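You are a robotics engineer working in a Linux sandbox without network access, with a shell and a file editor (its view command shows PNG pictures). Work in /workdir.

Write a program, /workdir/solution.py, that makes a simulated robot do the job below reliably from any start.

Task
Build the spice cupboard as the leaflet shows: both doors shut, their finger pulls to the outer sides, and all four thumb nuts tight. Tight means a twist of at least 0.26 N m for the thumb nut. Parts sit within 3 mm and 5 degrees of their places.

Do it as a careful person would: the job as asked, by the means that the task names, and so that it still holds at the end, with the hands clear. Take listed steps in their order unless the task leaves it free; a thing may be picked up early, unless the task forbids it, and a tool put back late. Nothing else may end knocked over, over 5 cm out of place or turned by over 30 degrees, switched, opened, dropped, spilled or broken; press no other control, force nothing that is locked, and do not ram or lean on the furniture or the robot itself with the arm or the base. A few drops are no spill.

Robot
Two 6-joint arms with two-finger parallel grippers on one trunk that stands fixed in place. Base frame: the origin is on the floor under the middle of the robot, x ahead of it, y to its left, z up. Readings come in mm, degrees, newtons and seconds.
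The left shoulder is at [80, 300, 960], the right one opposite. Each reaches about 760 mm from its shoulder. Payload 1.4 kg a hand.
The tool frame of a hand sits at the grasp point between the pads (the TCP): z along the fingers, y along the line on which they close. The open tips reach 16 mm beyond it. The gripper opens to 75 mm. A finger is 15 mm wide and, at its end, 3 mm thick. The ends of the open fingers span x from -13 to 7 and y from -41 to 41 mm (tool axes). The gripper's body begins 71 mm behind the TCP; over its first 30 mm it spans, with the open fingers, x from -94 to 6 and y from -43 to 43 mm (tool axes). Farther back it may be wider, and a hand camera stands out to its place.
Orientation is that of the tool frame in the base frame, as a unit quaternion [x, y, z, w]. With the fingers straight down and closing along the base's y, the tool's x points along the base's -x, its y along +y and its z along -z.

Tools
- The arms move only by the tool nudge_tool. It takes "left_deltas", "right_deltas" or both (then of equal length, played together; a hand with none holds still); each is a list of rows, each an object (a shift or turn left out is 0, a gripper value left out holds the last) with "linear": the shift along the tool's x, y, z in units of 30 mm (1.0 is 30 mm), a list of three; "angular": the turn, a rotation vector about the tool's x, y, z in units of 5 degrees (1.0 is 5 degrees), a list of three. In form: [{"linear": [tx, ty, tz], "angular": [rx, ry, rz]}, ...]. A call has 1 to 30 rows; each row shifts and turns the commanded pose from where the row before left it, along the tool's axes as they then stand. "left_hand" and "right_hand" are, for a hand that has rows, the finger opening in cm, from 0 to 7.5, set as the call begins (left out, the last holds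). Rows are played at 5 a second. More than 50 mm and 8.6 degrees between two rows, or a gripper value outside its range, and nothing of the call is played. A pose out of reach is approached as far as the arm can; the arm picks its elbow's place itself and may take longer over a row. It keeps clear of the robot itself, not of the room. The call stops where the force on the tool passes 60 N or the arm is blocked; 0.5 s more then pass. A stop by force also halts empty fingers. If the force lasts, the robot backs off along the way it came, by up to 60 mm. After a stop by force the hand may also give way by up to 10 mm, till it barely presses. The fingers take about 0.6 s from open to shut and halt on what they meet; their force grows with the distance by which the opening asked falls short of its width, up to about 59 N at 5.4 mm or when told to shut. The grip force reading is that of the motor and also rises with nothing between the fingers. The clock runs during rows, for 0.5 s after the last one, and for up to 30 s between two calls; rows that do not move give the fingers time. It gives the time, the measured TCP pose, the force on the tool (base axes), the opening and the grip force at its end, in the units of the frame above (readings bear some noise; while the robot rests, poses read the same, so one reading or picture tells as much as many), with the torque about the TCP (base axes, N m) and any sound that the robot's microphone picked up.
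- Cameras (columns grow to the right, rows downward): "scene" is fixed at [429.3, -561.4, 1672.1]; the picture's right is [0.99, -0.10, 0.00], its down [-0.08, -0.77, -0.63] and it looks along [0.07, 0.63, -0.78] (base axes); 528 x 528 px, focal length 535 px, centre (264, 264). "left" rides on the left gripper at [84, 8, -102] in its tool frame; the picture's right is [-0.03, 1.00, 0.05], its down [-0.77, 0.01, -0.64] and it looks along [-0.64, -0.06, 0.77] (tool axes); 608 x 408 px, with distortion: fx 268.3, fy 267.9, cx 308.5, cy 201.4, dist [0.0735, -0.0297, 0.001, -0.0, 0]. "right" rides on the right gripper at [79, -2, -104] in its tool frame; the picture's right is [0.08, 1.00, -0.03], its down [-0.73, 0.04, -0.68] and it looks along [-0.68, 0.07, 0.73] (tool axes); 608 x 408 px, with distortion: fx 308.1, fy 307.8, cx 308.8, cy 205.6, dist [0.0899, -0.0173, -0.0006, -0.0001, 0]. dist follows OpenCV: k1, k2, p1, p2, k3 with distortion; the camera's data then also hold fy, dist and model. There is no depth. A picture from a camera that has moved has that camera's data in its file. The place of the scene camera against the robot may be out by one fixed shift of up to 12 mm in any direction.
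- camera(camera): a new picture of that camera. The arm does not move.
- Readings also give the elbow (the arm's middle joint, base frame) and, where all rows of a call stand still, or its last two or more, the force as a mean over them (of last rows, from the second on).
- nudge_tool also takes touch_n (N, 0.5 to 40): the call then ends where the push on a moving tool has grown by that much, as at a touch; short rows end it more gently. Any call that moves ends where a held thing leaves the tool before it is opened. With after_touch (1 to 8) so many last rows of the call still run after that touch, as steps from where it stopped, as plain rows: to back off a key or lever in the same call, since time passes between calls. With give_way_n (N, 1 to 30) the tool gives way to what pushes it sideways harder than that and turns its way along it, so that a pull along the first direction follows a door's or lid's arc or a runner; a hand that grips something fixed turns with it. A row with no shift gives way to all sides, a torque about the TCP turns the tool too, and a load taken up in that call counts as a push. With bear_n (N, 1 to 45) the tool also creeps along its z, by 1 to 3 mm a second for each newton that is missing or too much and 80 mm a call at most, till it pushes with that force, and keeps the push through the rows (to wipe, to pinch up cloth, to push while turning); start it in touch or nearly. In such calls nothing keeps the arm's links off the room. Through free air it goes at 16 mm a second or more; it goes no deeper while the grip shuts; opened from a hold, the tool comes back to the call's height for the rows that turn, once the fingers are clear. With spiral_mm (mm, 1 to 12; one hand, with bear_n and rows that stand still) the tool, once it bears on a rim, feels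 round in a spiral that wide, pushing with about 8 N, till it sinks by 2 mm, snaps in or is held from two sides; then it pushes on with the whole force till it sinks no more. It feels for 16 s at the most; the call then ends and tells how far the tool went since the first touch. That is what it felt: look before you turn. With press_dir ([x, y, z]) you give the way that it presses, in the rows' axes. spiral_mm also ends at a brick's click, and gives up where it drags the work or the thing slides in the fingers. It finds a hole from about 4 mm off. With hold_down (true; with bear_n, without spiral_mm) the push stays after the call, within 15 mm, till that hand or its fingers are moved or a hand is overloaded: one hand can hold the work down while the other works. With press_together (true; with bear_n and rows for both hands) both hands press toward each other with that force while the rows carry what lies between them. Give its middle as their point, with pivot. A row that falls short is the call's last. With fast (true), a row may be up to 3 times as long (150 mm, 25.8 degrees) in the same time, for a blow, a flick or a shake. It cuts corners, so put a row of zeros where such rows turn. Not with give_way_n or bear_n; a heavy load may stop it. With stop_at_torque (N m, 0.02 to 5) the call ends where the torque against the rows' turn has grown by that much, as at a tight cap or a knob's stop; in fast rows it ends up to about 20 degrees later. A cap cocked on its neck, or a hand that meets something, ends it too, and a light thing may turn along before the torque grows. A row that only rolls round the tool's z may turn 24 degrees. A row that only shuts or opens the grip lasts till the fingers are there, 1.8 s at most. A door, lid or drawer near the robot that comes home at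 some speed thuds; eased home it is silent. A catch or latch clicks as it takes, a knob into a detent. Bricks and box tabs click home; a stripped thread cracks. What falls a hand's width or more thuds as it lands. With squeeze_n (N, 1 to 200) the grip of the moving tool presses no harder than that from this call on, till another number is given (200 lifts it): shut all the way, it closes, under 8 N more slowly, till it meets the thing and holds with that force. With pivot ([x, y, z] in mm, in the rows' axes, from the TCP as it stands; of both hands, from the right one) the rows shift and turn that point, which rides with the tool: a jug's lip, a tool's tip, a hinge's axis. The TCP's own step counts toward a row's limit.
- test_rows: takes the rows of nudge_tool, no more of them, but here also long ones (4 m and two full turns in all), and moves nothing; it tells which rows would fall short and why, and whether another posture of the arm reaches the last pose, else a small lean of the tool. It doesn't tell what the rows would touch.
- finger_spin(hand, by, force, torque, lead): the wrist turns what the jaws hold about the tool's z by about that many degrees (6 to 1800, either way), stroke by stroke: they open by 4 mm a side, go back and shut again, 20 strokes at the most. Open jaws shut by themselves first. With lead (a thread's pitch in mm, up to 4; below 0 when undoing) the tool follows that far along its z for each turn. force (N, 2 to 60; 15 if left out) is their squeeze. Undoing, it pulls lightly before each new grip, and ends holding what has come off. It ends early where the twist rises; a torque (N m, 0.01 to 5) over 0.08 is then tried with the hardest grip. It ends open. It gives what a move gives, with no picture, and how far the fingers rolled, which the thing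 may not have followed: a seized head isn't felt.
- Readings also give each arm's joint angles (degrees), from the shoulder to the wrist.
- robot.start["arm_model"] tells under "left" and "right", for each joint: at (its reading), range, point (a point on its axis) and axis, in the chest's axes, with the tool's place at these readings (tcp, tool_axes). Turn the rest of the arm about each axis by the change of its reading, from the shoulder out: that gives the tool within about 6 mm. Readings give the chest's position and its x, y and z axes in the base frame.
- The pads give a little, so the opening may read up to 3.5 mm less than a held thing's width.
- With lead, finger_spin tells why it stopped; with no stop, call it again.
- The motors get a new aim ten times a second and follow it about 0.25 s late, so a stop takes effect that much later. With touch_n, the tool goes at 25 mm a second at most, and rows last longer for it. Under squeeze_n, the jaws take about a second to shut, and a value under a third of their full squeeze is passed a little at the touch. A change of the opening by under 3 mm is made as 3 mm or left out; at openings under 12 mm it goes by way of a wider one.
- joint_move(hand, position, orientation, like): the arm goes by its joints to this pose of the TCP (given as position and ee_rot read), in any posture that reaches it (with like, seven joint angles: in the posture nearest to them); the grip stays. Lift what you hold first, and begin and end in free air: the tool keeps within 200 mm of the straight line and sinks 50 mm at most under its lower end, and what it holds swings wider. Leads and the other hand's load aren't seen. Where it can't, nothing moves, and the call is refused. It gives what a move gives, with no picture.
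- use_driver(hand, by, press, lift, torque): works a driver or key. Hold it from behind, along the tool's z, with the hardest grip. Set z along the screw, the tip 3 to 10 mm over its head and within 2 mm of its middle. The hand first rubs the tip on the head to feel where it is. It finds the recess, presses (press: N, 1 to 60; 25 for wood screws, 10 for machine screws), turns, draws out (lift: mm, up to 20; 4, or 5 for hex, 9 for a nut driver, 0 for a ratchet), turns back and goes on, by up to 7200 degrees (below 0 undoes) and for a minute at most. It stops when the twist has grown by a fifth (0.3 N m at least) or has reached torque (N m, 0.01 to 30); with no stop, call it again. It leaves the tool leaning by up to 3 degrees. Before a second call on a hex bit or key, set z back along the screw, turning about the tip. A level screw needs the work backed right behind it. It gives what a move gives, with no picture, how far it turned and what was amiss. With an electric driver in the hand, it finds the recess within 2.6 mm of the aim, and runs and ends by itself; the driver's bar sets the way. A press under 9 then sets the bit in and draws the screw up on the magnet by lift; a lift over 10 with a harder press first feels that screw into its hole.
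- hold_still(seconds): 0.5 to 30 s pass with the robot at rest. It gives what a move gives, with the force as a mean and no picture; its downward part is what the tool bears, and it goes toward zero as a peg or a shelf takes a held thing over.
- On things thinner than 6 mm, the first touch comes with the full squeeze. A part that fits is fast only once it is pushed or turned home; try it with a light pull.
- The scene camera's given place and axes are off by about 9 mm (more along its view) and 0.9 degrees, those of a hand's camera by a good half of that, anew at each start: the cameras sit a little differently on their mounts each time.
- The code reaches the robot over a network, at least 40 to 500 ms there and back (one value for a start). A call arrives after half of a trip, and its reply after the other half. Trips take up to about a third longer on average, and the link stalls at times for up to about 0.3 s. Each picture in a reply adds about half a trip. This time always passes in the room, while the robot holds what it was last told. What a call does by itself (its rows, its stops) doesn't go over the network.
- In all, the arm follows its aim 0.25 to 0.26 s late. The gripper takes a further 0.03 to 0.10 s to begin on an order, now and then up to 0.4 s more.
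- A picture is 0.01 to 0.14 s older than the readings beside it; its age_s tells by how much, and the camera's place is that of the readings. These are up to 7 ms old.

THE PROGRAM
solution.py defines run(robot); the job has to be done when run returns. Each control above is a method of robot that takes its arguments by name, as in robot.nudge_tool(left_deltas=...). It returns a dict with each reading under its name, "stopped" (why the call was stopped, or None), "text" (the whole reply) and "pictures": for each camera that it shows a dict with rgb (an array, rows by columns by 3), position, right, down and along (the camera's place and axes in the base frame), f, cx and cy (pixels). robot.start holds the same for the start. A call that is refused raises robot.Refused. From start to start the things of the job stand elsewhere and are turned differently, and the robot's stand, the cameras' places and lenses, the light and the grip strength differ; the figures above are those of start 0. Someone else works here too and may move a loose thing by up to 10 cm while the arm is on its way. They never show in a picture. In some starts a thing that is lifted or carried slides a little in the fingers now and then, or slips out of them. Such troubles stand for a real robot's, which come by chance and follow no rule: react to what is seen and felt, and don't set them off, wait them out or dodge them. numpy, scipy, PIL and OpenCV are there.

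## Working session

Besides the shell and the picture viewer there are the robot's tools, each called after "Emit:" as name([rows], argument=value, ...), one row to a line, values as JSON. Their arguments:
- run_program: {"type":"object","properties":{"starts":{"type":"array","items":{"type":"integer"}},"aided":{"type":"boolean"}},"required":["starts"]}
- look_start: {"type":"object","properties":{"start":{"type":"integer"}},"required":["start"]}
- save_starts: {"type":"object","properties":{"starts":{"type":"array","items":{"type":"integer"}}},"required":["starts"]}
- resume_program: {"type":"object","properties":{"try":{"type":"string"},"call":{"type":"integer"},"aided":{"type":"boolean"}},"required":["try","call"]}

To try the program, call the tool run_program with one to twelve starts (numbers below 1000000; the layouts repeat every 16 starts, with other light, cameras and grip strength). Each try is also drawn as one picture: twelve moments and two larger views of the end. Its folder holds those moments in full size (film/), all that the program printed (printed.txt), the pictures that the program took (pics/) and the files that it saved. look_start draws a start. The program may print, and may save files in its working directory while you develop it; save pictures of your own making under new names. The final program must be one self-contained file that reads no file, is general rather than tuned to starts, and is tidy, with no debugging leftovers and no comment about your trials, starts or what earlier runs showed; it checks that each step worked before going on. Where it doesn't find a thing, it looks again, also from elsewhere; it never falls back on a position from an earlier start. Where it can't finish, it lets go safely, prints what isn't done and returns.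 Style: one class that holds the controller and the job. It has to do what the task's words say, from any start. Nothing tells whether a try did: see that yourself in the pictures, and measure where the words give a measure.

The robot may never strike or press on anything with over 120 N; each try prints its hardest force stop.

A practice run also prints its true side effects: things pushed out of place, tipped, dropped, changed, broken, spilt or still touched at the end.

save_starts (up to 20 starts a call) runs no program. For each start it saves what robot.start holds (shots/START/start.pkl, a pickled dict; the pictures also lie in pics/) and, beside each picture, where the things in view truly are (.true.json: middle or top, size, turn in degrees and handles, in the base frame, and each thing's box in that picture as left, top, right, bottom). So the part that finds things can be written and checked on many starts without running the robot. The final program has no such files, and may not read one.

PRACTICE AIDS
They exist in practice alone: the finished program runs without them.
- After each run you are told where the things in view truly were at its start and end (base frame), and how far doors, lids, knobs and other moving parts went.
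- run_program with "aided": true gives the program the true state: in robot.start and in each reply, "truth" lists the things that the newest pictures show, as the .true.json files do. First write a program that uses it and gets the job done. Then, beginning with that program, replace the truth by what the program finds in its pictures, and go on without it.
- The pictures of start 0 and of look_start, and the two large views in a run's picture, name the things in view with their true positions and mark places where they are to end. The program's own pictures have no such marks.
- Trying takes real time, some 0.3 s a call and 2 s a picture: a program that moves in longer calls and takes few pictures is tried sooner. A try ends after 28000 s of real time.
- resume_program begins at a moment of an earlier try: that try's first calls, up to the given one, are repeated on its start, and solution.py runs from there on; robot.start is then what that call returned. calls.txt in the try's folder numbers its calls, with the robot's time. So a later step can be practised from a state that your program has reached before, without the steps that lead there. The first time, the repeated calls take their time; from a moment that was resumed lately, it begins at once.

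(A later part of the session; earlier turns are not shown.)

```bash
cd /workdir && cat src/10_state* src/20_vision*
```

```text
class CupboardBuilder:
    """The controller and the job."""

    def __init__(self, robot):
        self.robot = robot
        self.rng = np.random.default_rng(0)
        self.x, self.P = np.zeros(0), np.zeros((0, 0))
        self.size, self.level = self.unknowns([0.04, 10])
        self.scene = self.unknowns([12, 12, 14] + [0.9 * DEG] * 3)
        self.glare = {camera: self.unknowns([0.15])[0] for camera in ("scene", *SIDE)}
        self.arms, self.lenses, self.base, self.memory = {}, {}, None, 26
        self.bodies, self.racks, self.views, self.unseen = [], [], [], []
        for hand in SIDE:
            errors = self.unknowns(np.r_[WOBBLE, OFFSET, 0.3 * SAG, 0.4 * PLAY, TRIM])
            self.x[errors[12:24]] = np.r_[SAG, PLAY]
            self.arms[hand] = Record(
                errors=errors, wobble=errors[:6], mount=self.unknowns([3.5, 3.5, 8] + [0.35 * DEG] * 3),
                fingers=[self.new_body(side + " finger", np.eye(4), [0.15, 0.1, 0.15, 0, 0, 0], hand) for side in SIDE],
                q=None, drift=np.zeros(6), load=None, ahead=[])
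        self.read(robot.start)
        for hand, arm in self.arms.items():
            arm.command = forward(hand, arm.q)
            arm.camera = inverse(arm.command) @ self.given_pose(robot.start["pictures"][hand])
            for x, z in ((250, 760), (450, 760), (350, 960)):
                self.trust(hand, shift(x, shoulder(hand)[1], z) @ FINGERS_DOWN)
        self.first_doubt = self.P.copy()

    # ------------------------------------------------------------ what is known

    def unknowns(self, spreads):
        """Adds unknowns to the filter and returns their indices."""
        first = len(self.x)
        self.x = np.r_[self.x, np.zeros(len(spreads))]
        self.P = np.pad(self.P, (0, len(spreads)))
        index = np.arange(first, len(self.x))
        self.loosen(index, spreads)
        return index

    def loosen(self, index, spreads, keep=1.0):
        """Keeps this share of some unknowns and adds fresh doubt to them."""
        keep = np.broadcast_to(keep, len(index))
        self.x[index] *= keep
        self.P[index] *= keep[:, None]
        self.P[:, index] *= keep
        self.P[index, index] += np.square(spreads)

    @property
    def scale(self):
        return 1 + self.x[self.size]

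    @property
    def bench(self):
        return BENCH_GUESS + self.x[self.level]

    def size_of(self, body):
        return 1 + body.shape.scaled * self.x[self.size]

    def new_body(self, kind, pose, spreads, parent="bench"):
        body = Record(number=len(self.x), kind=kind, placed=False, shape=SHAPES[kind], index=self.unknowns(np.zeros(6)))
        self.attach(body, parent, pose, spreads)
        return body

    def attach(self, body, parent, pose, spreads):
        """Gives a body a new pose on the bench, the base or a hand; spreads in mm and degrees."""
        body.parent, body.pose = parent, pose
        self.loosen(body.index, np.r_[spreads[:3], np.multiply(spreads[3:], DEG)], keep=0.0)

    def doubt(self, body, spreads):
        """Adds doubt to a body's pose; to a held body's along the axes of the tool."""
        held = isinstance(body.parent, str) and body.parent in SIDE
        M = twists(inverse(body.pose) if held else np.eye(4)) * np.r_[spreads[:3], np.multiply(spreads[3:], DEG)]
        self.P[np.ix_(body.index, body.index)] += M @ M.T

    @staticmethod
    def sharpened(hand, q, tool, turn_weight):
        """Rounded joint angles, made finer by a reading of the tool's pose."""
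        frames, weight = links(hand, q), np.repeat([turn_weight / 140, turn_weight], 3)
        J = weight[:, None] * joint_twists(inverse(frames[-1]) @ frames)
        return q + J.T @ np.linalg.solve(J @ J.T + np.eye(6), weight * six_of(inverse(frames[-1]) @ tool))

    def read(self, reply, shaken=None):
        """Takes in a reply's readings."""
        self.reply = reply
        for hand, arm in self.arms.items():
            j, side = reply[hand + "_joint angles"], SIDE[hand]
            q = np.array([-side * j[0], j[1], j[3], j[4], side * (j[5] - 90), side * j[6]]) * DEG
            tool = shift(*reply[hand + "_position"])
            tool[:3, :3] = Rotation.from_quat(reply[hand + "_ee_rot"]).as_matrix()
            q = self.sharpened(hand, q, tool, 0.7)
            if arm.q is not None and (hand == shaken or np.abs(q - arm.q).max() > 0.12 * DEG):
                moved = np.abs(q - arm.q) / DEG + 2 * (hand == shaken)
                arm.drift = np.clip(arm.drift + (q - arm.q) / (0.4 * DEG), -1, 1) * (hand != shaken)
                keep = np.exp(-moved / 10 - moved.max() / 40)
                self.loosen(arm.wobble, WOBBLE * np.sqrt(1 - keep ** 2), keep)
            self.set_posture(hand, q, reply[hand + "_opening"], arm.drift)

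    def set_posture(self, hand, q, opening, drift):
        arm = self.arms[hand]
        arm.q, arm.opening, arm.drift = q, opening, drift
        for finger, side in zip(arm.fingers, SIDE.values()):
            finger.pose = shift(0, side * opening / 2, 0)

    def postures(self):
        return {hand: (arm.q, arm.opening, arm.drift) for hand, arm in self.arms.items()}

    def error_terms(self, hand, q, drift=0.0):
        """How each of an arm's unknowns moves its joints from their readings."""
        frames = shift(*-shoulder(hand)) @ links(hand, q)
        J = joint_twists(frames)
        weight = frames[-1] @ [-CRANK, 0, -105, 1]
        lever = J[..., 4, :] * weight[..., :1] - J[..., 3, :] * weight[..., 1:2] - J[..., 2, :]
        weighted = np.swapaxes(J, -1, -2) * np.repeat([1e-6, 0.1], 3)
        trim = np.linalg.solve(weighted @ J + 1e-6 * np.eye(6), weighted)
        needed = np.abs(trim @ self.x[self.arms[hand].errors[24:]]).max(-1)
        factors = (1.0, 1.0, lever / [1, 500, 400, 150, 100, 50], np.clip(lever / 5 - drift, -1, 1))
        return np.concatenate([np.broadcast_to(f, q.shape)[..., None] * np.eye(6) for f in factors]
                              + [trim / np.maximum(1, needed / TRIM_LIMIT)[..., None, None]], -1)

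    def joint_error(self, hand, q, drift=0.0):
        return self.error_terms(hand, q, drift) @ self.x[self.arms[hand].errors]

    def as_read(self, hand, q):
        """The readings that go with these true joint angles."""
        read = np.array(q)
        for share in (1, 1, 1, 0.7, 0.7, 0.7, 0.7):
            read = read + share * (q - self.joint_error(hand, read) - read)
        return read

    def joints(self, hand):
        """The true joint angles."""
        arm = self.arms[hand]
        return arm.q + self.joint_error(hand, arm.q, arm.drift)

    def trust(self, hand, tool):
        """An arm reads about true with its fingers down, straight ahead of its shoulder."""
        T, J = self.hand_frame(hand, backward(hand, tool))
        gain, self.P = self.narrowed(twists(shift(*-T[:3, 3]))[:3] @ J, np.full(3, 1.8 ** -2))
        self.x = self.x + gain(tool[:3, 3] + UP - T[:3, 3])

    def frame(self, what):
        """The true pose of the bench, a hand or a body, and its twist for each unknown."""
        if not isinstance(what, str):
            T, J = self.frame(what.parent)
            T = T @ what.pose @ motion(self.x[what.index])
            J[:, what.index] = twists(T)
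            return T, J
        if what == "bench":
            J = np.zeros((6, len(self.x)))
            J[2, self.level] = 1
            return shift(0, 0, self.bench), J
        return self.hand_frame(what, self.arms[what].q)

    def hand_frame(self, hand, q):
        arm, J = self.arms[hand], np.zeros((6, len(self.x)))
        terms = self.error_terms(hand, q, arm.drift)
        frames = links(hand, q + terms @ self.x[arm.errors])
        J[:, arm.errors] = joint_twists(frames) @ terms
        return frames[-1], J

    def where(self, what):
        return self.frame(what)[0]

    def sized(self, T):
        """A pose between drawn parts at their true size."""
        T = np.array(T)
        T[..., :3, 3] *= self.scale
        return T

    def middle(self, body):
        return carry(self.where(body), [body.shape.middle * self.size_of(body)])[0]

    def solids(self, body):
        return body.shape.solids * (1, 1, 1, self.size_of(body)) @ inverse(self.where(body))

    def lens_pose(self, hand):
        return self.arms[hand].camera @ motion(self.x[self.arms[hand].mount])

    def hand_blocks(self, hand, tool, opening):
        """The gripper as convex blocks, each a pair of planes and corners; first what its own camera sees."""
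        fingers = [tool @ np.diag([1, side, 1, 1]) @ shift(0, opening / 2, 0) for side in (1, -1)]
        return ([(FINGER_PLANES @ inverse(T), carry(T, FINGER)) for T in fingers]
                + [block(b, tool) for b in [box((-95, 8), opening / 2 + 28, (-70, -55))] + HAND_BOXES]
                + [block(CAMERA_BOX, tool @ self.lens_pose(hand))])

    def arm_blocks(self, hand, q, opening):
        frames = links(hand, q)
        return self.hand_blocks(hand, frames[6], opening) + [block(b, frames[j]) for j, b in ARM_BOXES]

    # ------------------------------------------------------------ seeing

    @staticmethod
    def given_pose(picture):
        T = shift(*picture["position"])
        T[:3, :3] = Rotation.from_matrix(np.c_[picture["right"], picture["down"], picture["along"]]).as_matrix()
        return T

    def prepare(self, camera, picture):
        """A picture with its lens data and, for each direction, the distance to the nearest edge."""
        rgb = np.asarray(picture["rgb"], np.float32)
        smooth = cv2.GaussianBlur(rgb, (0, 0), 0.9)
        gx, gy = cv2.Sobel(smooth, -1, 1, 0, scale=1 / 8), cv2.Sobel(smooth, -1, 0, 1, scale=1 / 8)
        best = (gx ** 2 + gy ** 2).argmax(-1)[..., None]
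        gx, gy = np.take_along_axis(gx, best, -1)[..., 0], np.take_along_axis(gy, best, -1)[..., 0]
        grain = max(0.5, float(np.percentile(np.hypot(gx, gy)[::3, ::3], 40)))
        found = cv2.Canny((gx * 64).astype(np.int16), (gy * 64).astype(np.int16),
                          64 * (1 + 1.5 * grain), 64 * (2 + 2.5 * grain), L2gradient=True) > 0
        angle = np.arctan2(gx[found], -gy[found])
        distance = np.empty((DIRECTIONS,) + found.shape, np.float32)
        for k in range(DIRECTIONS):
            free = np.ones(found.shape, np.uint8)
            free[found] = np.abs(np.sin(angle - k * np.pi / DIRECTIONS)) > np.sin(19 * DEG)
            distance[k] = cv2.distanceTransform(free, cv2.DIST_L2, 3)
        red, green, blue = np.moveaxis(smooth + 8, -1, 0)
        colours = {"blue": (blue > 1.35 * red) & (blue > 1.1 * green),
                   "pink": (red > 1.25 * green) & (blue > 0.9 * green) & (red > blue),
                   "dark": red < 0.6 * cv2.blur(red, (61, 61))}
        return Record(camera=camera, given=self.given_pose(picture), rgb=rgb.astype(np.uint8), grain=grain, colours=colours,
                      distance=(np.minimum(distance, 25) * 10).astype(np.uint8),
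                      focal=np.array([picture["f"], picture.get("fy", picture["f"])]),
                      centre=np.array([picture["cx"], picture["cy"]]) - 0.5,
                      lens=np.array(picture.get("dist", np.zeros(5))), pose=None, arms=self.postures())

    def camera_frame(self, view):
        if view.pose is not None:
            T, J = self.frame("bench")
            return T @ view.pose, J
        if view.camera == "scene":
            T, J, index = view.given, np.zeros((6, len(self.x))), self.scene
        else:
            T, J = self.hand_frame(view.camera, view.arms[view.camera][0])
            T, index = T @ self.arms[view.camera].camera, self.arms[view.camera].mount
        T = T @ motion(self.x[index])
        J[:, index] = twists(T)
        return T, J

    @staticmethod
    def project(view, pose, points, border=3):
        """Pixels of world points, and which of them fall inside the picture."""
        c = (points - pose[:3, 3]) @ pose[:3, :3]
        depth = np.maximum(c[..., 2], 1.0)
        x, y = c[..., 0] / depth, c[..., 1] / depth
        r2 = np.minimum(x * x + y * y, 2.5)
        k1, k2, p1, p2, k3 = view.lens
        gain = 1 + r2 * (k1 + r2 * (k2 + r2 * k3)) + 2 * (p1 * y + p2 * x)
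        pixels = np.stack([x * gain + p2 * r2, y * gain + p1 * r2], -1) * view.focal + view.centre
        high, wide = view.rgb.shape[:2]
        u, v = pixels[..., 0], pixels[..., 1]
        inside = (depth > 15) & (r2 < 2.5) & (np.minimum(u, v) > border)
        return pixels, inside & (u < wide - 1 - border) & (v < high - 1 - border)

    @staticmethod
    def hidden(eye, points, solids):
        """Which points lie behind any of the convex solids."""
        out = np.zeros(len(points), bool)
        points = np.c_[points, np.ones(len(points))].astype(np.float32)
        for planes, a in zip(solids.astype(np.float32), (solids @ np.r_[eye, 1]).astype(np.float32)):
            facing = a > 0
            if facing.any():
                behind = np.flatnonzero((planes[facing] @ points.T).max(0) < 0)
                if len(behind):
                    b = planes @ points[behind].T
                    t = a[:, None] / (a[:, None] - b + 1e-9)
                    leaves = np.where(b[~facing] > 0, t[~facing], 1).min(0)
                    out[behind[t[facing].max(0) < leaves]] = True
        return out

    def screens(self, view):
        """All that can hide something in this view."""
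        solids = [self.solids(body) + (0, 0, 0, 0.25) for body in self.bodies + self.racks]
        for hand, (q, opening, _) in view.arms.items():
            planes = np.array([b[0] for b in self.arm_blocks(hand, q + self.joint_error(hand, q), opening)])
            solids.append(planes[:4] - (0, 0, 0, 0.5) if hand == view.camera else planes - (0, 0, 0, 1.5))
        return np.concatenate(solids)

    def edge_points(self, body, rows, eye):
        """World middles and directions of some of a body's edge pieces."""
        T, size = self.where(body), self.size_of(body)
        points, along = carry(T, rows[:, :3] * size), rows[:, 3:6] @ T[:3, :3].T
        return points + unit(np.cross(along, points - eye)) * rows[:, 7:] * size, along

    def visible(self, view, bodies):
        """For each body that shows, which of its edge pieces do."""
        pose = self.camera_frame(view)[0]
        eye = pose[:3, 3]
        points = np.concatenate([self.edge_points(body, body.shape.edges, eye)[0] for body in bodies])
        counts = [len(body.shape.edges) for body in bodies]
        radius = np.abs(np.concatenate([body.shape.edges[:, 7:] for body in bodies]))
        seen = self.project(view, pose, points)[1]
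        test = seen & np.repeat([len(body.shape.solids) > 0 for body in bodies], counts)
        if test.any():
            probes = points + unit(eye - points) * 3 * radius.clip(0, 3)
            seen[test] = ~self.hidden(eye, probes[test], self.screens(view))
        return [(body, np.flatnonzero(s)) for body, s in zip(bodies, np.split(seen, np.cumsum(counts))) if s.sum() >= 4]

    def outline(self, view, shown):
        """Where the shown edge pieces should be in the picture, and how the unknowns move them."""
        pose, camera_twists = self.camera_frame(view)
        columns = []
        for number, (body, which) in enumerate(shown):
            rows = body.shape.edges[which]
            T, J = self.frame(body)
            points, along = self.edge_points(body, rows, pose[:3, 3])
            probed = self.project(view, pose, points[:, None] + np.r_[np.zeros((1, 3)), 0.1 * np.eye(3)])[0]
            G = np.swapaxes(probed[:, 1:] - probed[:, :1], 1, 2) * 10
            A = (np.concatenate([G, np.cross(points[:, None], G)], -1).reshape(-1, 6) @ (J - camera_twists))
            if view.pose is None:
                A[:, self.size] = (G @ (rows[:, :3] @ T[:3, :3].T)[..., None]).ravel() * body.shape.scaled
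            span = (G @ along[..., None])[..., 0] * rows[:, 6:7]
            columns.append((probed[:, 0], span, A.reshape(len(rows), 2, -1), body.shape.labels[which] + 1000 * number))
        pixels, span, A, label = (np.concatenate(c) for c in zip(*columns))
        length = 2 * np.linalg.norm(span, axis=1)
        return Record(view=view, pixels=pixels, span=span, normal=unit(span)[:, ::-1] * (-1, 1), A=A, length=length,
                      share=length / (12 + np.bincount(label, length)[label] / 4))

    @staticmethod
    def direction_bins(span):
        return np.round(np.arctan2(span[..., 1], span[..., 0]) * DIRECTIONS / np.pi).astype(int) % DIRECTIONS

    def search(self, outlines):
        """Within what the filter allows, the change of the unknowns that lays the outlines on edges."""
        length, A, pixels, span = (np.concatenate([getattr(e, name) for e in outlines])
                                   for name in ("length", "A", "pixels", "span"))
        pick = np.sort(self.rng.choice(len(length), min(len(length), 220), replace=False, p=length / length.sum()))
        ends = np.searchsorted(pick, np.cumsum([0] + [len(e.length) for e in outlines]))
        A = A[pick].reshape(-1, len(self.x))
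        used = np.flatnonzero(np.abs(A).max(0) > 1e-9)
        values, vectors = np.linalg.eigh(self.P[np.ix_(used, used)])
        U, S, _ = np.linalg.svd(A[:, used] @ (vectors * np.sqrt(values.clip(0))), full_matrices=False)
        reach = S / np.sqrt(len(pick))
        n = min(6, int((reach > 0.3).sum()))
        if reach[0] < 0.7:
            return np.zeros(len(self.x))
        modes, reach = (U[:, :n] * S[:n]).T.astype(np.float32), reach[:n]
        bins = self.direction_bins(span[pick])
        weight = np.minimum(length[pick], 6).astype(np.float32)
        rest = (pixels[pick] + 0.5).astype(np.float32)

        def score(z, tolerance):
            at = ((z.astype(np.float32) @ modes).reshape(len(z), -1, 2) + rest).astype(np.int32)
            near = np.maximum(0, 1 - np.arange(256, dtype=np.float32) / (10 * tolerance))
            total = 0
            for e, a, b in zip(outlines, ends, ends[1:]):
                high, wide = e.view.rgb.shape[:2]
                cells = (bins[a:b] * high + at[:, a:b, 1].clip(0, high - 1)) * wide + at[:, a:b, 0].clip(0, wide - 1)
                total = total + near[e.view.distance.ravel()[cells]] @ weight[a:b]
            return total / weight.sum() - 0.003 * (z ** 2).sum(1)

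        count = int(np.clip(np.prod(1 + reach / 1.5) * 60, 150, 6000))
        z = np.r_[np.zeros((1, n)), self.rng.normal(0, 1.4, (count, n))]
        tolerance = np.clip(reach[0] / 2.5, 2.0, 9.0)
        for keep in (24, 16, 10, 6, 4, 3, 2, 1)[0 if reach[0] > 4 else 3:]:
            ranked = z[np.argsort(-score(z, tolerance))[:400]]
            best = []
            while len(ranked) and len(best) < keep:
                best.append(ranked[0])
                ranked = ranked[np.linalg.norm((ranked - ranked[0]) * reach, axis=1) > tolerance]
            step = np.minimum(0.35 * tolerance / reach, 0.7)
            z = np.r_[best, np.repeat(best, 100, 0) + self.rng.normal(0, 1, (100 * len(best), n)) * step
                      * self.rng.uniform(0.2, 1, (100 * len(best), 1))]
            tolerance = max(2.0, tolerance * 0.72)
        z = z[score(z, tolerance).argmax()]
        return self.P @ (A.T @ (U[:, :n] @ (z / S[:n])))

    @staticmethod
    def measure(view, edges, window):
        """Across each edge piece: how far the picture's edge lies, how clear it is, and its bright side."""
        steps = np.arange(-5, 5.01, 0.5)
        at = (edges.pixels[:, None, None] + edges.normal[:, None, None] * steps[:, None, None]
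              + edges.span[:, None, None] * np.linspace(-0.75, 0.75, 5)[:, None])
        at = at.reshape(len(at), -1, 2).astype(np.float32)
        profile = cv2.remap(view.rgb.astype(np.float32), at, None, cv2.INTER_CUBIC, borderMode=cv2.BORDER_REPLICATE)
        profile = profile.reshape(len(at), len(steps), 5, 3).mean(2)
        slope = (profile[:, 3:] - profile[:, :-3]) / 1.5
        steps = steps[3:] - 0.75
        strength = np.sqrt((slope ** 2).mean(-1))
        left, middle, right = strength[:, :-2], strength[:, 1:-1], strength[:, 2:]
        peak = (middle >= left) & (middle > right) & (middle > 1.2 + 1.2 * view.grain)
        peak &= middle > 0.2 * strength.max(1, keepdims=True)
        merit = peak * np.sqrt(middle) * np.exp(-0.5 * (steps[1:-1] / window) ** 2)
        k = (np.arange(len(at)), merit.argmax(1))
        offset = steps[1:-1][k[1]] + 0.25 * (right[k] - left[k]) / np.maximum(2 * middle[k] - left[k] - right[k], 1e-6)
        clarity = peak[k] * middle[k] / (middle[k] + 3 + 2 * view.grain)
        return np.where(peak[k], offset, 9.0), clarity, np.tanh(slope[:, 1:-1][k].mean(-1) / 25)

    def narrowed(self, H, weight):
        """The Kalman gain of these measurements, as a function, and the doubt that they leave."""
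        used = np.flatnonzero(np.abs(H).max(0) > 1e-9)
        H = H[:, used]
        information = H.T @ (H * weight[:, None])
        K = self.P[:, used] @ np.linalg.inv(np.eye(len(used)) + information @ self.P[np.ix_(used, used)])
        P = self.P - K @ information @ self.P[used]
        return lambda offset: K @ (H.T @ (weight * offset)), (P + P.T) / 2

    def refine(self, sights, start):
        """An iterated Kalman update from this first guess; nothing is committed."""
        prior = self.x
        self.x = prior + start
        for window in (1.8, 1.2, 0.9, 0.8):
            outlines = [self.outline(*sight) for sight in sights]
            for e in outlines:
                offset, clarity, bright = self.measure(e.view, e, window)
                glare = self.glare[e.view.camera]
                e.H = (e.normal[:, None] @ e.A)[:, 0]
                e.H[:, glare] = -bright * (e.view.pose is None)
                e.offset = offset + bright * self.x[glare]
                e.weight = e.share * clarity * np.maximum(0, 1 - (e.offset / (2 * window)) ** 2) ** 2 / 0.35 ** 2
            H, offset, weight, length = (np.concatenate([getattr(e, name) for e in outlines])
                                         for name in ("H", "offset", "weight", "length"))
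            gain, P = self.narrowed(H, weight)
            self.x = prior + gain(offset + H @ (self.x - prior))
        x, self.x = self.x, prior
        return Record(x=x, P=P, outlines=outlines, extent=length.sum(),
                      quality=length @ (np.abs(offset) < 0.8) / length.sum())

    def match(self, views, bodies):
        """Fits these bodies together to the pictures."""
        prior, start = self.x, np.zeros(len(self.x))
        for first in (True, False):
            self.x = prior + start
            sights = [(view, shown) for view in views if (shown := self.visible(view, bodies))]
            self.x = prior
            if not sights:
                return Record(quality=0.0, extent=0.0)
            if first:
                start = self.search([self.outline(*sight) for sight in sights])
            if not start.any():
                break
        return self.refine(sights, start)
```

```bash
cd /workdir && cat src/25_find* src/30_motion*
```

```text
    # ------------------------------------------------------------ finding

    def fixed(self, views):
        """Earlier views, each with its camera held where it was found to be."""
        return [Record(**{**vars(view), "pose": view.place}) for view in views]

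    def level_map(self, views, grid, height, tolerance, colour=None):
        """For a level plane over the bench: how well the views agree on an edge (in each direction) or a colour."""
        bench = self.where("bench")
        points = carry(bench, np.dstack([*grid, np.full(grid[0].shape, height)]).reshape(-1, 3))
        points = points.reshape(grid[0].shape + (3,))
        angles = np.arange(DIRECTIONS) * np.pi / DIRECTIONS
        total = np.zeros((1 if colour else DIRECTIONS,) + grid[0].shape, np.float32)
        count = np.full(grid[0].shape, 0.7, np.float32)
        for view in views:
            pose = self.camera_frame(view)[0]
            coarse = points[2::4, 2::4]
            middle, seen = self.project(view, pose, coarse)
            seen[seen] = ~self.hidden(pose[:3, 3], coarse[seen], self.screens(view))
            slopes = np.stack([self.project(view, pose, coarse + bench[:3, k])[0] - middle for k in (0, 1)], -2)
            bins = self.direction_bins(np.c_[np.cos(angles), np.sin(angles)] @ slopes)
            i, j = np.nonzero(seen.repeat(4, 0).repeat(4, 1))
            pixels, inside = self.project(view, pose, points[i, j])
            i, j, (u, v) = i[inside], j[inside], (pixels[inside] + 0.5).astype(int).T
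            weight = np.minimum(1, np.abs(np.linalg.det(slopes)) * 5).astype(np.float32)[i // 4, j // 4]
            if colour:
                value = view.colours[colour][v, u]
            else:
                near = np.maximum(0, 1 - view.distance * np.float32(0.1 / tolerance))
                chance = np.array([cv2.blur(n[::4, ::4], (9, 9)) for n in near])
                k = bins[i // 4, j // 4].T
                value = near[k, v, u] - 0.7 * chance[k, v // 4, u // 4]
            total[:, i, j] += value * weight
            count[i, j] += weight
        return total / count

    def guesses(self, kind, views, rest, area, yaws, tolerance=3.0):
        """Likely poses of a part that rests so on the bench, by its level edges and its colour; the best first."""
        form = SHAPES[kind]
        size = self.scale ** form.scaled
        points, along = carry(rest, form.edges[:, :3] * size), form.edges[:, 3:6] @ rest[:3, :3].T
        solids = form.solids * (1, 1, 1, size) @ inverse(rest) + (0, 0, 0, 0.25)
        upper = (np.abs(along[:, 2]) < 0.2) & (np.bincount(form.labels, np.abs(along[:, 2]))[form.labels] < 3)
        for eye in corners(lambda a, b: np.array([700 * a, 700 * b, 2000])):
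            upper &= ~self.hidden(eye, points, solids)
        reach = np.cumsum(form.edges[:, 6] * upper)
        n = int(np.clip(reach[-1] / 6, 24, 100))
        chosen = np.searchsorted(reach, (np.arange(n) + 0.5) / n * reach[-1])
        pieces = [(points[k], np.arctan2(along[k, 1], along[k, 0]), None) for k in chosen]
        if form.colour:
            name, end = form.colour
            spots = np.linspace(end, np.multiply(end, (1, -1, 1)), 10)
            pieces += [(point, 0, name) for point in carry(rest, spots * size)]
        pad = 2 + int(np.linalg.norm(points[:, :2], axis=1).max() / CELL)
        inner = (np.diff(area, axis=0)[0] / CELL).astype(int)
        grid = (np.indices((inner + 2 * pad + 4) // 4 * 4) - pad) * CELL + area[0][:, None, None]
        maps, found = {}, []
        for yaw in yaws:
            score = np.zeros(inner, np.float32)
            for point, angle, colour in pieces:
                key = round(point[2] / 5), colour
                if key not in maps:
                    maps[key] = self.level_map(views, grid, point[2], tolerance, colour)
                i, j = np.round(turn(2, yaw)[:2, :2] @ point[:2] / CELL).astype(int) + pad
                layer = maps[key][round((angle + yaw) * DIRECTIONS / np.pi) % len(maps[key])]
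                score += layer[i:i + inner[0], j:j + inner[1]]
            peaks = (score == cv2.dilate(score, np.ones((7, 7)))) & (score > max(0.07 * n, 0.5 * score.max()))
            found += [(score[i, j] / n, *(area[0] + CELL * np.array([i, j])), yaw) for i, j in np.argwhere(peaks)]
        return [(score, shift(x, y, 0) @ turn(2, yaw) @ rest) for score, x, y, yaw in sorted(found, reverse=True)[:400]]

    def erase(self, views, bodies):
        """Takes the edges that these bodies account for out of the views."""
        for view in views:
            shown = self.visible(view, bodies)
            if shown:
                e = self.outline(view, shown)
                view.distance = view.distance.copy()
                for middle, span, k in zip(e.pixels, e.span, self.direction_bins(e.span)):
                    ends = np.round([middle - span, middle + span]).astype(int).tolist()
                    for layer in range(k - 2, k + 3):
                        cv2.line(view.distance[layer % DIRECTIONS], *ends, 60, 4)

    def overlaps(self, body, pose):
        """Whether the body would lie inside another one."""
        out = body.shape.edges[:, :3] - body.shape.middle
        points = carry(self.where("bench") @ pose, (body.shape.middle + out - 4 * unit(out)) * self.size_of(body))
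        others = [self.solids(other) for other in self.bodies + self.racks if other is not body]
        return bool(others) and (depth_in(np.concatenate(others), points) > 1.0).mean() > 0.03

    def locate(self, body, views, guesses, spreads, tries=5):
        """Fits the body from each of the best distinct guesses; gives the fits, the best first."""
        fold = SYMMETRY.get(body.kind, 1) % 24
        tried, fits = [], []
        for score, guess in guesses:
            if any(np.linalg.norm(guess[:3, 3] - T[:3, 3]) < 0.15 * body.shape.radius + 5
                   and np.cos(fold * (heading(guess @ inverse(T)))) > 0.8 for T in tried) or self.overlaps(body, guess):
                continue
            tried.append(guess)
            self.attach(body, "bench", guess, spreads)
            fit = self.match(views, [body])
            fit.merit, fit.guess = fit.quality * fit.extent / (fit.extent + 40) + 0.3 * score, guess
            fits += [fit] if fit.extent else []
            if len(tried) == tries:
                break
        return sorted(fits, key=lambda f: -f.merit)

    def take_in(self, kind, views, guesses, spreads, tries=4):
        """Adds a thing to what is known, if the views, each by itself, bear out one of the guesses."""
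        body = self.new_body(kind, np.eye(4), spreads)
        self.bodies.append(body)
        best = Record(merit=FOUND, pose=None)
        for fit in self.locate(body, views, guesses, spreads, tries)[:2]:
            self.attach(body, "bench", fit.guess @ motion(fit.x[body.index]), np.minimum(spreads, (1.2, 1.2, 1.2, 0.5, 0.5, 0.4)))
            single = [self.match([e.view], [body]) for e in sorted(fit.outlines, key=lambda e: -e.length.sum())[:6]]
            merit = sum(f.quality * f.extent for f in single) / (100 + sum(f.extent for f in single))
            self.note(kind, fit.merit, merit, body.pose)
            best = max(best, Record(merit=(merit + fit.merit) / 2, pose=body.pose), key=lambda f: f.merit)
        if best.pose is None:
            self.bodies.remove(body)
            self.x, self.P = self.x[:-6], self.P[:-6, :-6]
            return None
        self.attach(body, "bench", best.pose, np.multiply(spreads, 0.5))
        return body

    def note(self, *a):
        pass

    def area(self, x, y):
        """The bounds on the bench of a region that is given from the base."""
        tips = carry(inverse(self.where("bench")) @ self.where(self.base), box_corners(box(x, y, 0)))
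        return np.array([tips.min(0), tips.max(0)])[:, :2]

    def discover(self, kind, views, area=None):
        """Looks for one more thing of this kind in these views."""
        views = self.fixed(views)
        self.erase(views, self.bodies + self.racks)
        name = "full " + kind if kind in SLOTS else kind
        height, spreads = RESTING.get(kind, RESTING["flat"])
        area = self.area(*REGIONS.get(kind, WHOLE_BENCH)) if area is None else area
        yaws = np.arange(0, 2 * np.pi / SYMMETRY.get(kind, 1), 6 / SHAPES[kind].radius)
        guesses = self.guesses(name, views, shift(0, 0, height * self.scale), area, yaws, 1 + spreads[0])
        body = self.take_in(name, views, guesses, spreads)
        if body and kind in SLOTS:
            self.racks.append(self.bodies.pop())
            body.kind, body.shape = kind, SHAPES[kind]
            parts = [self.new_body(part, self.sized(T), RACK_PLAY[part], body) for part, T in SLOTS[kind]]
            self.bodies += parts
            for part in parts:
                self.accept(self.match(views, [part]))
        return body

    def find_leaflet(self):
        foot = inverse(self.where("bench")) @ self.where(self.base) @ shift(0, 0, -BASE_TOP)
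        guesses = [(0.3, foot @ shift(x, y, 0) @ turn(1, 30 * DEG)) for x in (118, 162) for y in (-70, -25, 25, 70)]
        if self.take_in("leaflet", self.fixed(self.views), guesses, (14, 18, 1, 0.3, 0.5, 3), len(guesses)):
            self.racks.append(self.bodies.pop())
        else:
            self.unseen.append(block(box((-10, 100), 290, (0, 284)), self.where("bench") @ guesses[0][1] @ shift(0, 70, 0)))

    # ------------------------------------------------------------ looking

    def accept(self, fit):
        good = fit.quality > 0.45 + 8 / (fit.extent + 10)
        if good:
            self.x, self.P = fit.x, fit.P
        return good

    def register(self, view, focus=None):
        """Fits the known parts to a view. Tells whether it bears out the part in focus."""
        arm = self.arms.get(view.camera)
        if arm and arm.opening > 2 and not arm.load:
            self.accept(self.match([view], arm.fingers))
        others = [body for body in self.bodies if body is not focus]
        if others:
            self.accept(self.match([view], others))
        seen = bool(focus) and self.accept(self.match([view], [focus]))
        view.place = inverse(self.where("bench")) @ self.camera_frame(view)[0]
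        return seen

    def look(self, camera, focus=None):
        picture = self.robot.camera(camera=camera)["pictures"][camera]
        if camera in SIDE:
            arm = self.arms[camera]
            arm.q = self.sharpened(camera, arm.q, self.given_pose(picture) @ inverse(arm.camera), 6.0)
        self.lenses[camera] = self.prepare(camera, picture)
        self.views = self.views[1 - self.memory:] + [self.lenses[camera]]
        return self.register(self.views[-1], focus)

    def recalibrate(self):
        """Goes through all views again, starting from what is known by now."""
        now = self.postures()
        self.P[:] = 0
        self.P[:len(self.first_doubt), :len(self.first_doubt)] = self.first_doubt / 2
        for body in self.bodies:
            self.doubt(body, (3, 3, 0.3, 0.1, 0.1, 1) if body is self.base else (2, 2, 0.7, 0.5, 0.5, 1))
        for view in self.views:
            for hand, posture in view.arms.items():
                self.set_posture(hand, *posture)
                self.loosen(self.arms[hand].wobble, WOBBLE, keep=0.0)
            self.register(view)
        for hand, posture in now.items():
            self.set_posture(hand, *posture)

    def viewpoints(self, hand, target, distance, slopes):
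        """Clear postures in which the hand's camera has the target beside its fingers, and where it then is."""
        toward = np.arctan2(*(target - shoulder(hand))[1::-1])
        swing, slope, roll, far = self.rng.uniform((-1.5, slopes[0] * DEG, -1, 0.85), (1.5, slopes[1] * DEG, 1, 1.4), (2500, 4)).T
        sight = shift(*target) @ turn(2, toward + swing) @ turn(1, -slope) @ turn(2, roll) @ shift(0, 0, far * distance)
        q, room = self.reach(hand, sight @ turn(1, 24 * DEG) @ FINGERS_DOWN @ shift(*-self.lens_pose(hand)[:3, 3]))
        keep = np.flatnonzero(room > 3 * DEG)[:250]
        keep = keep[self.clearance(hand, q[keep], AJAR, self.obstacles() + self.other_arm(hand)) > 20]
        return q[keep], sight[keep, :3, 3]

    def look_over(self, hand, target, distance=370.0, focus=None):
        """Looks down on a spot from a side from which it has not been seen lately."""
        for slopes in ((10, 45), (45, 65)):
            q, eyes = self.viewpoints(hand, target, distance * (1 + slopes[0] / 200), slopes)
            if len(q):
                earlier = carry(self.where("bench"), [view.place[:3, 3] for view in self.views])
                novelty = np.linalg.norm(eyes[:, None] - earlier, axis=2).min(1).clip(0, 0.35 * distance)
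                effort = 0.15 * np.linalg.norm((q - self.joints(hand)) * LEVERS, axis=1)
                self.travel(hand, q[np.argmax(novelty - effort - 0.3 * np.linalg.norm(eyes - target, axis=1))], AJAR)
                return self.look(hand, focus)
        return False

    def offset_terms(self, part, points):
        """How the unknowns move these points of a part against the base."""
        (T, J), base = self.frame(part), self.frame(self.base)[1]
        return np.concatenate([np.diag([1, 1, 0.5]) @ twists(shift(*-p))[:3] @ (J - base) for p in carry(T, points)])

    def watch(self, hand, part, points):
        """Brings a hand's camera to where it tells most about these points of a part, and looks."""
        terms, now = self.offset_terms(part, points), self.postures()[hand]
        spots = carry(self.where(part), points)
        postures = np.concatenate([self.viewpoints(hand, spot, distance, (20, 95))[0][:12]
                                   for spot, distance in ((spots.mean(0), 230), (spots[0], 210), (spots[-1], 210), (spots.mean(0), 330))])

        def doubt_left(q):
            self.set_posture(hand, q - self.joint_error(hand, q), AJAR, now[2])
            view = Record(**{**vars(self.lenses[hand]), "arms": self.postures()})
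            shown = self.visible(view, [part] + [body for body in self.bodies if body.placed and body is not part])
            if not shown:
                return np.inf
            e = self.outline(view, shown)
            H = (e.normal[:, None] @ e.A)[:, 0]
            return np.sqrt(np.trace(terms @ self.narrowed(H, 2 * e.share)[1] @ terms.T) / len(points))

        efforts = np.linalg.norm((postures - self.joints(hand)) * LEVERS, axis=1)
        self.loosen(self.arms[hand].wobble, WOBBLE, keep=0.0)
        costs = [doubt_left(q) * (1 + effort / 2000) for q, effort in zip(postures, efforts)]
        self.set_posture(hand, *now)
        if not costs:
            return False
        self.travel(hand, postures[np.argmin(costs)], AJAR)
        return self.look(hand, part)

    def park(self, hand):
        tool = shift(215, 400 * SIDE[hand], 1030) @ turn(2, 30 * DEG * SIDE[hand]) @ turn(1, -15 * DEG) @ FINGERS_DOWN
        goal = self.reach(hand, tool)[0]
        if np.abs((goal - self.joints(hand)) * LEVERS).max() > 25:
            self.travel(hand, goal)

    def find_base(self):
        """Finds the base with its rods while the arms' errors are still unknown."""
        self.base = self.new_body("base", np.eye(4), np.zeros(6))
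        self.base.placed = True
        for y, swing, hand in [(y, swing, hand) for y, swing in ((200, -12), (120, -30), (330, 10)) for hand in SIDE]:
            tool = shift(340, y * SIDE[hand], 1020) @ turn(2, swing * DEG * SIDE[hand]) @ turn(1, -10 * DEG) @ FINGERS_DOWN
            self.travel(hand, self.reach(hand, tool)[0], AJAR)
            self.look(hand)
            views = self.views[-1:]
            eye = (inverse(self.where("bench")) @ self.camera_frame(views[0])[0])[:3, 3]
            guesses = [g for z in np.linspace(-50, 50, 5) + BASE_TOP for g in self.guesses(
                "base", views, shift(0, 0, z), np.array([[380, -200], [750, 400]]), np.arange(-36, 37, 4) * DEG, 6)[:30]]
            for _, T in guesses:
                T[:3, 3] = eye + (T[:3, 3] - eye) * (BASE_TOP - eye[2]) / (T[2, 3] - eye[2])
            self.bodies = [self.base]
            fits = self.locate(self.base, views, sorted(guesses, key=lambda g: -g[0]), (25, 25, 0.3, 0.1, 0.1, 4))
            if fits and fits[0].merit > 0.66 and self.accept(fits[0]):
                self.base.pose = fits[0].guess
                return hand
            self.bodies = []
            self.park(hand)
        raise RuntimeError("the base was not found")

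    def survey(self):
        """Finds everything, and measures the arms' errors against the base."""
        self.unseen = [block(box((200, 1500), 1500, (0, 945)), np.eye(4)), block(box((680, 1500), 1500, (0, 1000)), np.eye(4))]
        for hand in SIDE:
            self.look(hand)
            self.park(hand)
        first = self.find_base()
        for hand in (first, OTHER[first]):
            for x, y in SURVEY_SPOTS[hand]:
                self.look_over(hand, carry(self.where(self.base), [(x, y, 0)])[0])
            self.park(hand)
        self.look("scene")
        self.unseen = []
        self.recalibrate()
        self.recalibrate()
        missing = [kind for kind in (*SLOTS, "shelf") if not self.discover(kind, self.views)]
        self.recalibrate()
        self.recalibrate()
        self.find_leaflet()
        for kind in missing + ["top", "rail", "track"] + 4 * ["nut"]:
            self.discover(kind, self.views)
    # ------------------------------------------------------------ keeping clear

    def reach(self, hand, tools):
        """True joint angles for tool poses, and how far they are inside their ranges."""
        q = backward(hand, tools)
        return q, self.room(hand, q)

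    def room(self, hand, q):
        room = np.array(joint_room(q) + 3 * DEG)
        near = room > 0
        room[near] = np.minimum(room[near], joint_room(q[near] - self.joint_error(hand, q[near]) * (1, 1, 0, 1, 1, 1)))
        return room

    def blocks(self, body, pose=None):
        return [block(b * self.size_of(body), self.where(body) if pose is None else pose) for b in body.shape.bulk]

    def obstacles(self, *but):
        """All that stands still, as convex blocks."""
        found = [block(box((0, 1500), 1500, (-60, 0)), self.where("bench"))] + self.unseen
        found += [block(b, np.eye(4)) for b in TRUNK]
        for body in self.bodies + self.racks:
            if not any(body is b for b in but) and not any(body is arm.load for arm in self.arms.values()):
                found += self.blocks(body)
        return found

    def other_arm(self, hand):
        """The other arm with its load, as it stands and as it is about to stand."""
        other = self.arms[OTHER[hand]]
        found = self.blocks(other.load) if other.load else []
        for q in [self.joints(OTHER[hand]), *other.ahead]:
            found += self.arm_blocks(OTHER[hand], q, other.opening)
        return found

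    def hand_beads(self, hand, opening):
        finger = FINGER_BEADS + (0, opening / 2, 0, 0)
        camera = np.c_[carry(self.lens_pose(hand), CAMERA_BEADS[:, :3]), CAMERA_BEADS[:, 3]]
        return np.r_[finger, finger * (1, -1, 1, 1), HAND_BEADS, camera]

    def body_beads(self, body):
        return np.concatenate([beads(b * self.scale, 0.0, 14.0) for b in body.shape.bulk])

    @staticmethod
    def gap(balls, poses, obstacles, most=25.0):
        """For each pose of a set of balls, their least distance from the obstacles."""
        least = np.full(len(poses), most)
        for first in range(0, len(poses), 400):
            T = poses[first:first + 400].astype(np.float32)
            points = T[:, :3, :3] @ balls[:, :3].T.astype(np.float32) + T[:, :3, 3:]
            low, high, extra = points.min(2), points.max(2), most + balls[:, 3].max()
            for planes, tips in obstacles:
                start, end = tips.min(0) - extra, tips.max(0) + extra
                rows = np.flatnonzero(((high > start) & (low < end)).all(1) & (least[first:first + 400] > -15))
                if len(rows):
                    near = points[rows]
                    i, j = np.nonzero(((near > start[:, None]) & (near < end[:, None])).all(1))
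                    np.minimum.at(least, first + rows[i], -depth_in(planes[None], near[i, :, j]) - balls[j, 3])
        return least

    def clearance(self, hand, q, opening, obstacles, load=None, most=25.0):
        """For each row of joint angles, how far the arm and its load stay from the obstacles."""
        frames = links(hand, q)
        least = self.gap(self.hand_beads(hand, opening), frames[6], obstacles, most)
        for j, balls in ARM_BEADS:
            least = np.minimum(least, self.gap(balls, frames[j], obstacles, most))
        own = [block(b, np.eye(4)) for j, b in ARM_BOXES]
        least = np.minimum(least, self.gap(self.hand_beads(hand, opening), inverse(frames[1]) @ frames[6], own[:1], most))
        if load:
            poses = frames[6] @ inverse(self.where(hand)) @ self.where(load)
            balls = self.body_beads(load)
            least = np.minimum(least, self.gap(balls, poses, obstacles, most))
            for (j, _), limb in zip(ARM_BOXES, own):
                least = np.minimum(least, self.gap(balls[::3], inverse(frames[j]) @ poses, [limb], most))
        return least

    def route(self, hand, goal, opening):
        """Joint waypoints that lead clear of everything to the goal."""
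        start, load = self.joints(hand), self.arms[hand].load
        obstacles = self.obstacles() + self.other_arm(hand)
        ends = np.array([start, goal])
        tight = np.minimum(self.clearance(hand, ends, opening, obstacles, load), 20) - 3

        def far(a, b):
            return np.linalg.norm((a - b) * LEVERS, axis=-1)

        def free(q):
            wanted = np.minimum(18, (tight + 0.08 * far(q[:, None], ends)).min(1))
            return self.clearance(hand, q, opening, obstacles, load) >= wanted

        known = {}

        def open_between(i, j):
            if (i, j) not in known:
                path = np.linspace(nodes[i], nodes[j], 3 + int(far(nodes[i], nodes[j]) / 12))[1:-1]
                known[i, j] = free(path[len(path) // 2 % 5::5]).all() and free(path).all()
            return known[i, j]

        nodes = ends
        if open_between(0, 1):
            return [goal]
        tools = forward(hand, ends)
        ways = self.rng.uniform((-70, -50, 30), (30, 50, 200), (60, 3))
        nearby = self.reach(hand, shift(*ways.T)[:, None] @ tools)[0].reshape(-1, 6)
        between = start + self.rng.uniform(-0.2, 1.2, (400, 1)).clip(0, 1) * (goal - start)
        between += self.rng.normal((0, -20, 0, 0, 0, 0), (12, 16, 20, 20, 14, 20), (400, 6)) * DEG
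        vias = np.clip(np.r_[nearby, between], JOINT_LOW + JOINT_SPARE, JOINT_HIGH - JOINT_SPARE)
        nodes = np.r_[ends, vias[free(vias)][:130]]
        cost = far(nodes[:, None], nodes) + 40
        for _ in range(500):
            before = dijkstra(cost, indices=0, return_predecessors=True)[1]
            if before[1] < 0:
                break
            chain = [1]
            while chain[0]:
                chain.insert(0, before[chain[0]])
            shut = next((pair for pair in zip(chain, chain[1:]) if not open_between(*pair)), None)
            if shut is None:
                return list(nodes[chain[1:]])
            cost[shut] = 0
            cost[:, max(shut)] *= 1.15
        raise RuntimeError(f"no clear way for the {hand} arm")

    # ------------------------------------------------------------ moving

    def drive(self, hand, path, stride=40.0, opening=None, rest=0, shake=False, **options):
        """Follows true joint angles. A fading shake at the end frees the joints of their friction."""
        arm = self.arms[hand]
        poses, last = [arm.command], backward(hand, arm.command)
        aims = self.as_read(hand, np.maximum(np.reshape(path, (-1, 6)), JOINT_LOW - JOINT_SPARE))
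        for aim in np.clip(aims, JOINT_LOW - JOINT_SPARE * (1, 1, 1.4, 0.9, 1, 0.7), JOINT_HIGH + 0.7 * JOINT_SPARE):
            for n in itertools.count(1):
                T = np.r_[poses[-1:], forward(hand, np.linspace(last, aim, n + 1)[1:])]
                steps = inverse(T[:-1]) @ T[1:]
                turned = Rotation.from_matrix(steps[:, :3, :3]).magnitude().max()
                if np.linalg.norm(steps[:, :3, 3], axis=1).max() < stride and turned < 8.3 * DEG or n > 200:
                    break
            poses += list(T[1:])
            last = aim
        poses += list(forward(hand, last + SHAKE)) if shake else poses[-1:] * rest
        if opening is not None:
            options[hand + "_hand"] = float(np.clip(opening, 0, 75)) / 10
        for first in range(0, len(poses) - 1, 30):
            part = poses[first:first + 31]
            steps = [six_of(inverse(a) @ b) for a, b in zip(part, part[1:])]
            rows = [{"linear": (s[:3] / 30).tolist(), "angular": (s[3:] / (5 * DEG)).tolist()} for s in steps]
            self.read(self.robot.nudge_tool(**{hand + "_deltas": rows}, **options), hand if shake else None)
            arm.command = part[-1]
            if self.reply["stopped"] or any("out of reach" in key for key in self.reply):
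                self.anchor(hand)
                return False
        return True

    def anchor(self, hand, share=1.0):
        """Counts the next move from where the arm has got to."""
        arm = self.arms[hand]
        arm.command = arm.command @ motion(share * six_of(inverse(arm.command) @ forward(hand, arm.q)))

    def travel(self, hand, goal, opening=None):
        """Takes an arm to these joint angles, around whatever is in the way."""
        widest = max(self.arms[hand].opening, opening or 0)
        for _ in range(3):
            self.anchor(hand)
            if self.drive(hand, self.route(hand, goal, widest), opening=opening):
                return
            if np.abs((self.joints(hand) - goal) * LEVERS).max() < 15:
                return
        raise RuntimeError(f"the {hand} arm is held up")

    def glide(self, hand, tools, stride=12.0, **options):
        """Moves the tool in straight lines through these poses."""
        path, T = [], self.where(hand)
        for goal in tools:
            six = six_of(inverse(T) @ goal)
            n = 1 + int(max(np.linalg.norm(six[:3]) / (0.8 * stride), np.linalg.norm(six[3:]) / (6 * DEG)))
            path += [T @ motion(six * (k + 1) / n) for k in range(n)]
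            T = goal
        return self.drive(hand, backward(hand, np.array(path)), max(stride, 12.0), **options)

    def grip(self, hand, opening, rest=1, **options):
        self.drive(hand, [], opening=opening, rest=rest, **options)

    def settle(self, hand, goal, what=None, points=((0, 0, 10),), within=0.6, tries=5):
        """Corrects the arm till these points of the tool, or of what it holds, are at the goal."""
        for left in range(tries, -1, -1):
            T = self.where(what or hand)
            miss = np.linalg.norm((carry(goal, points) - carry(T, points)) * (1, 1, 0.6), axis=1).max()
            if miss < within or not left:
                return miss
            self.glide(hand, [goal @ inverse(T) @ self.where(hand)], shake=True)
            self.anchor(hand, 1.0 if miss > 5 else 0.6)
```

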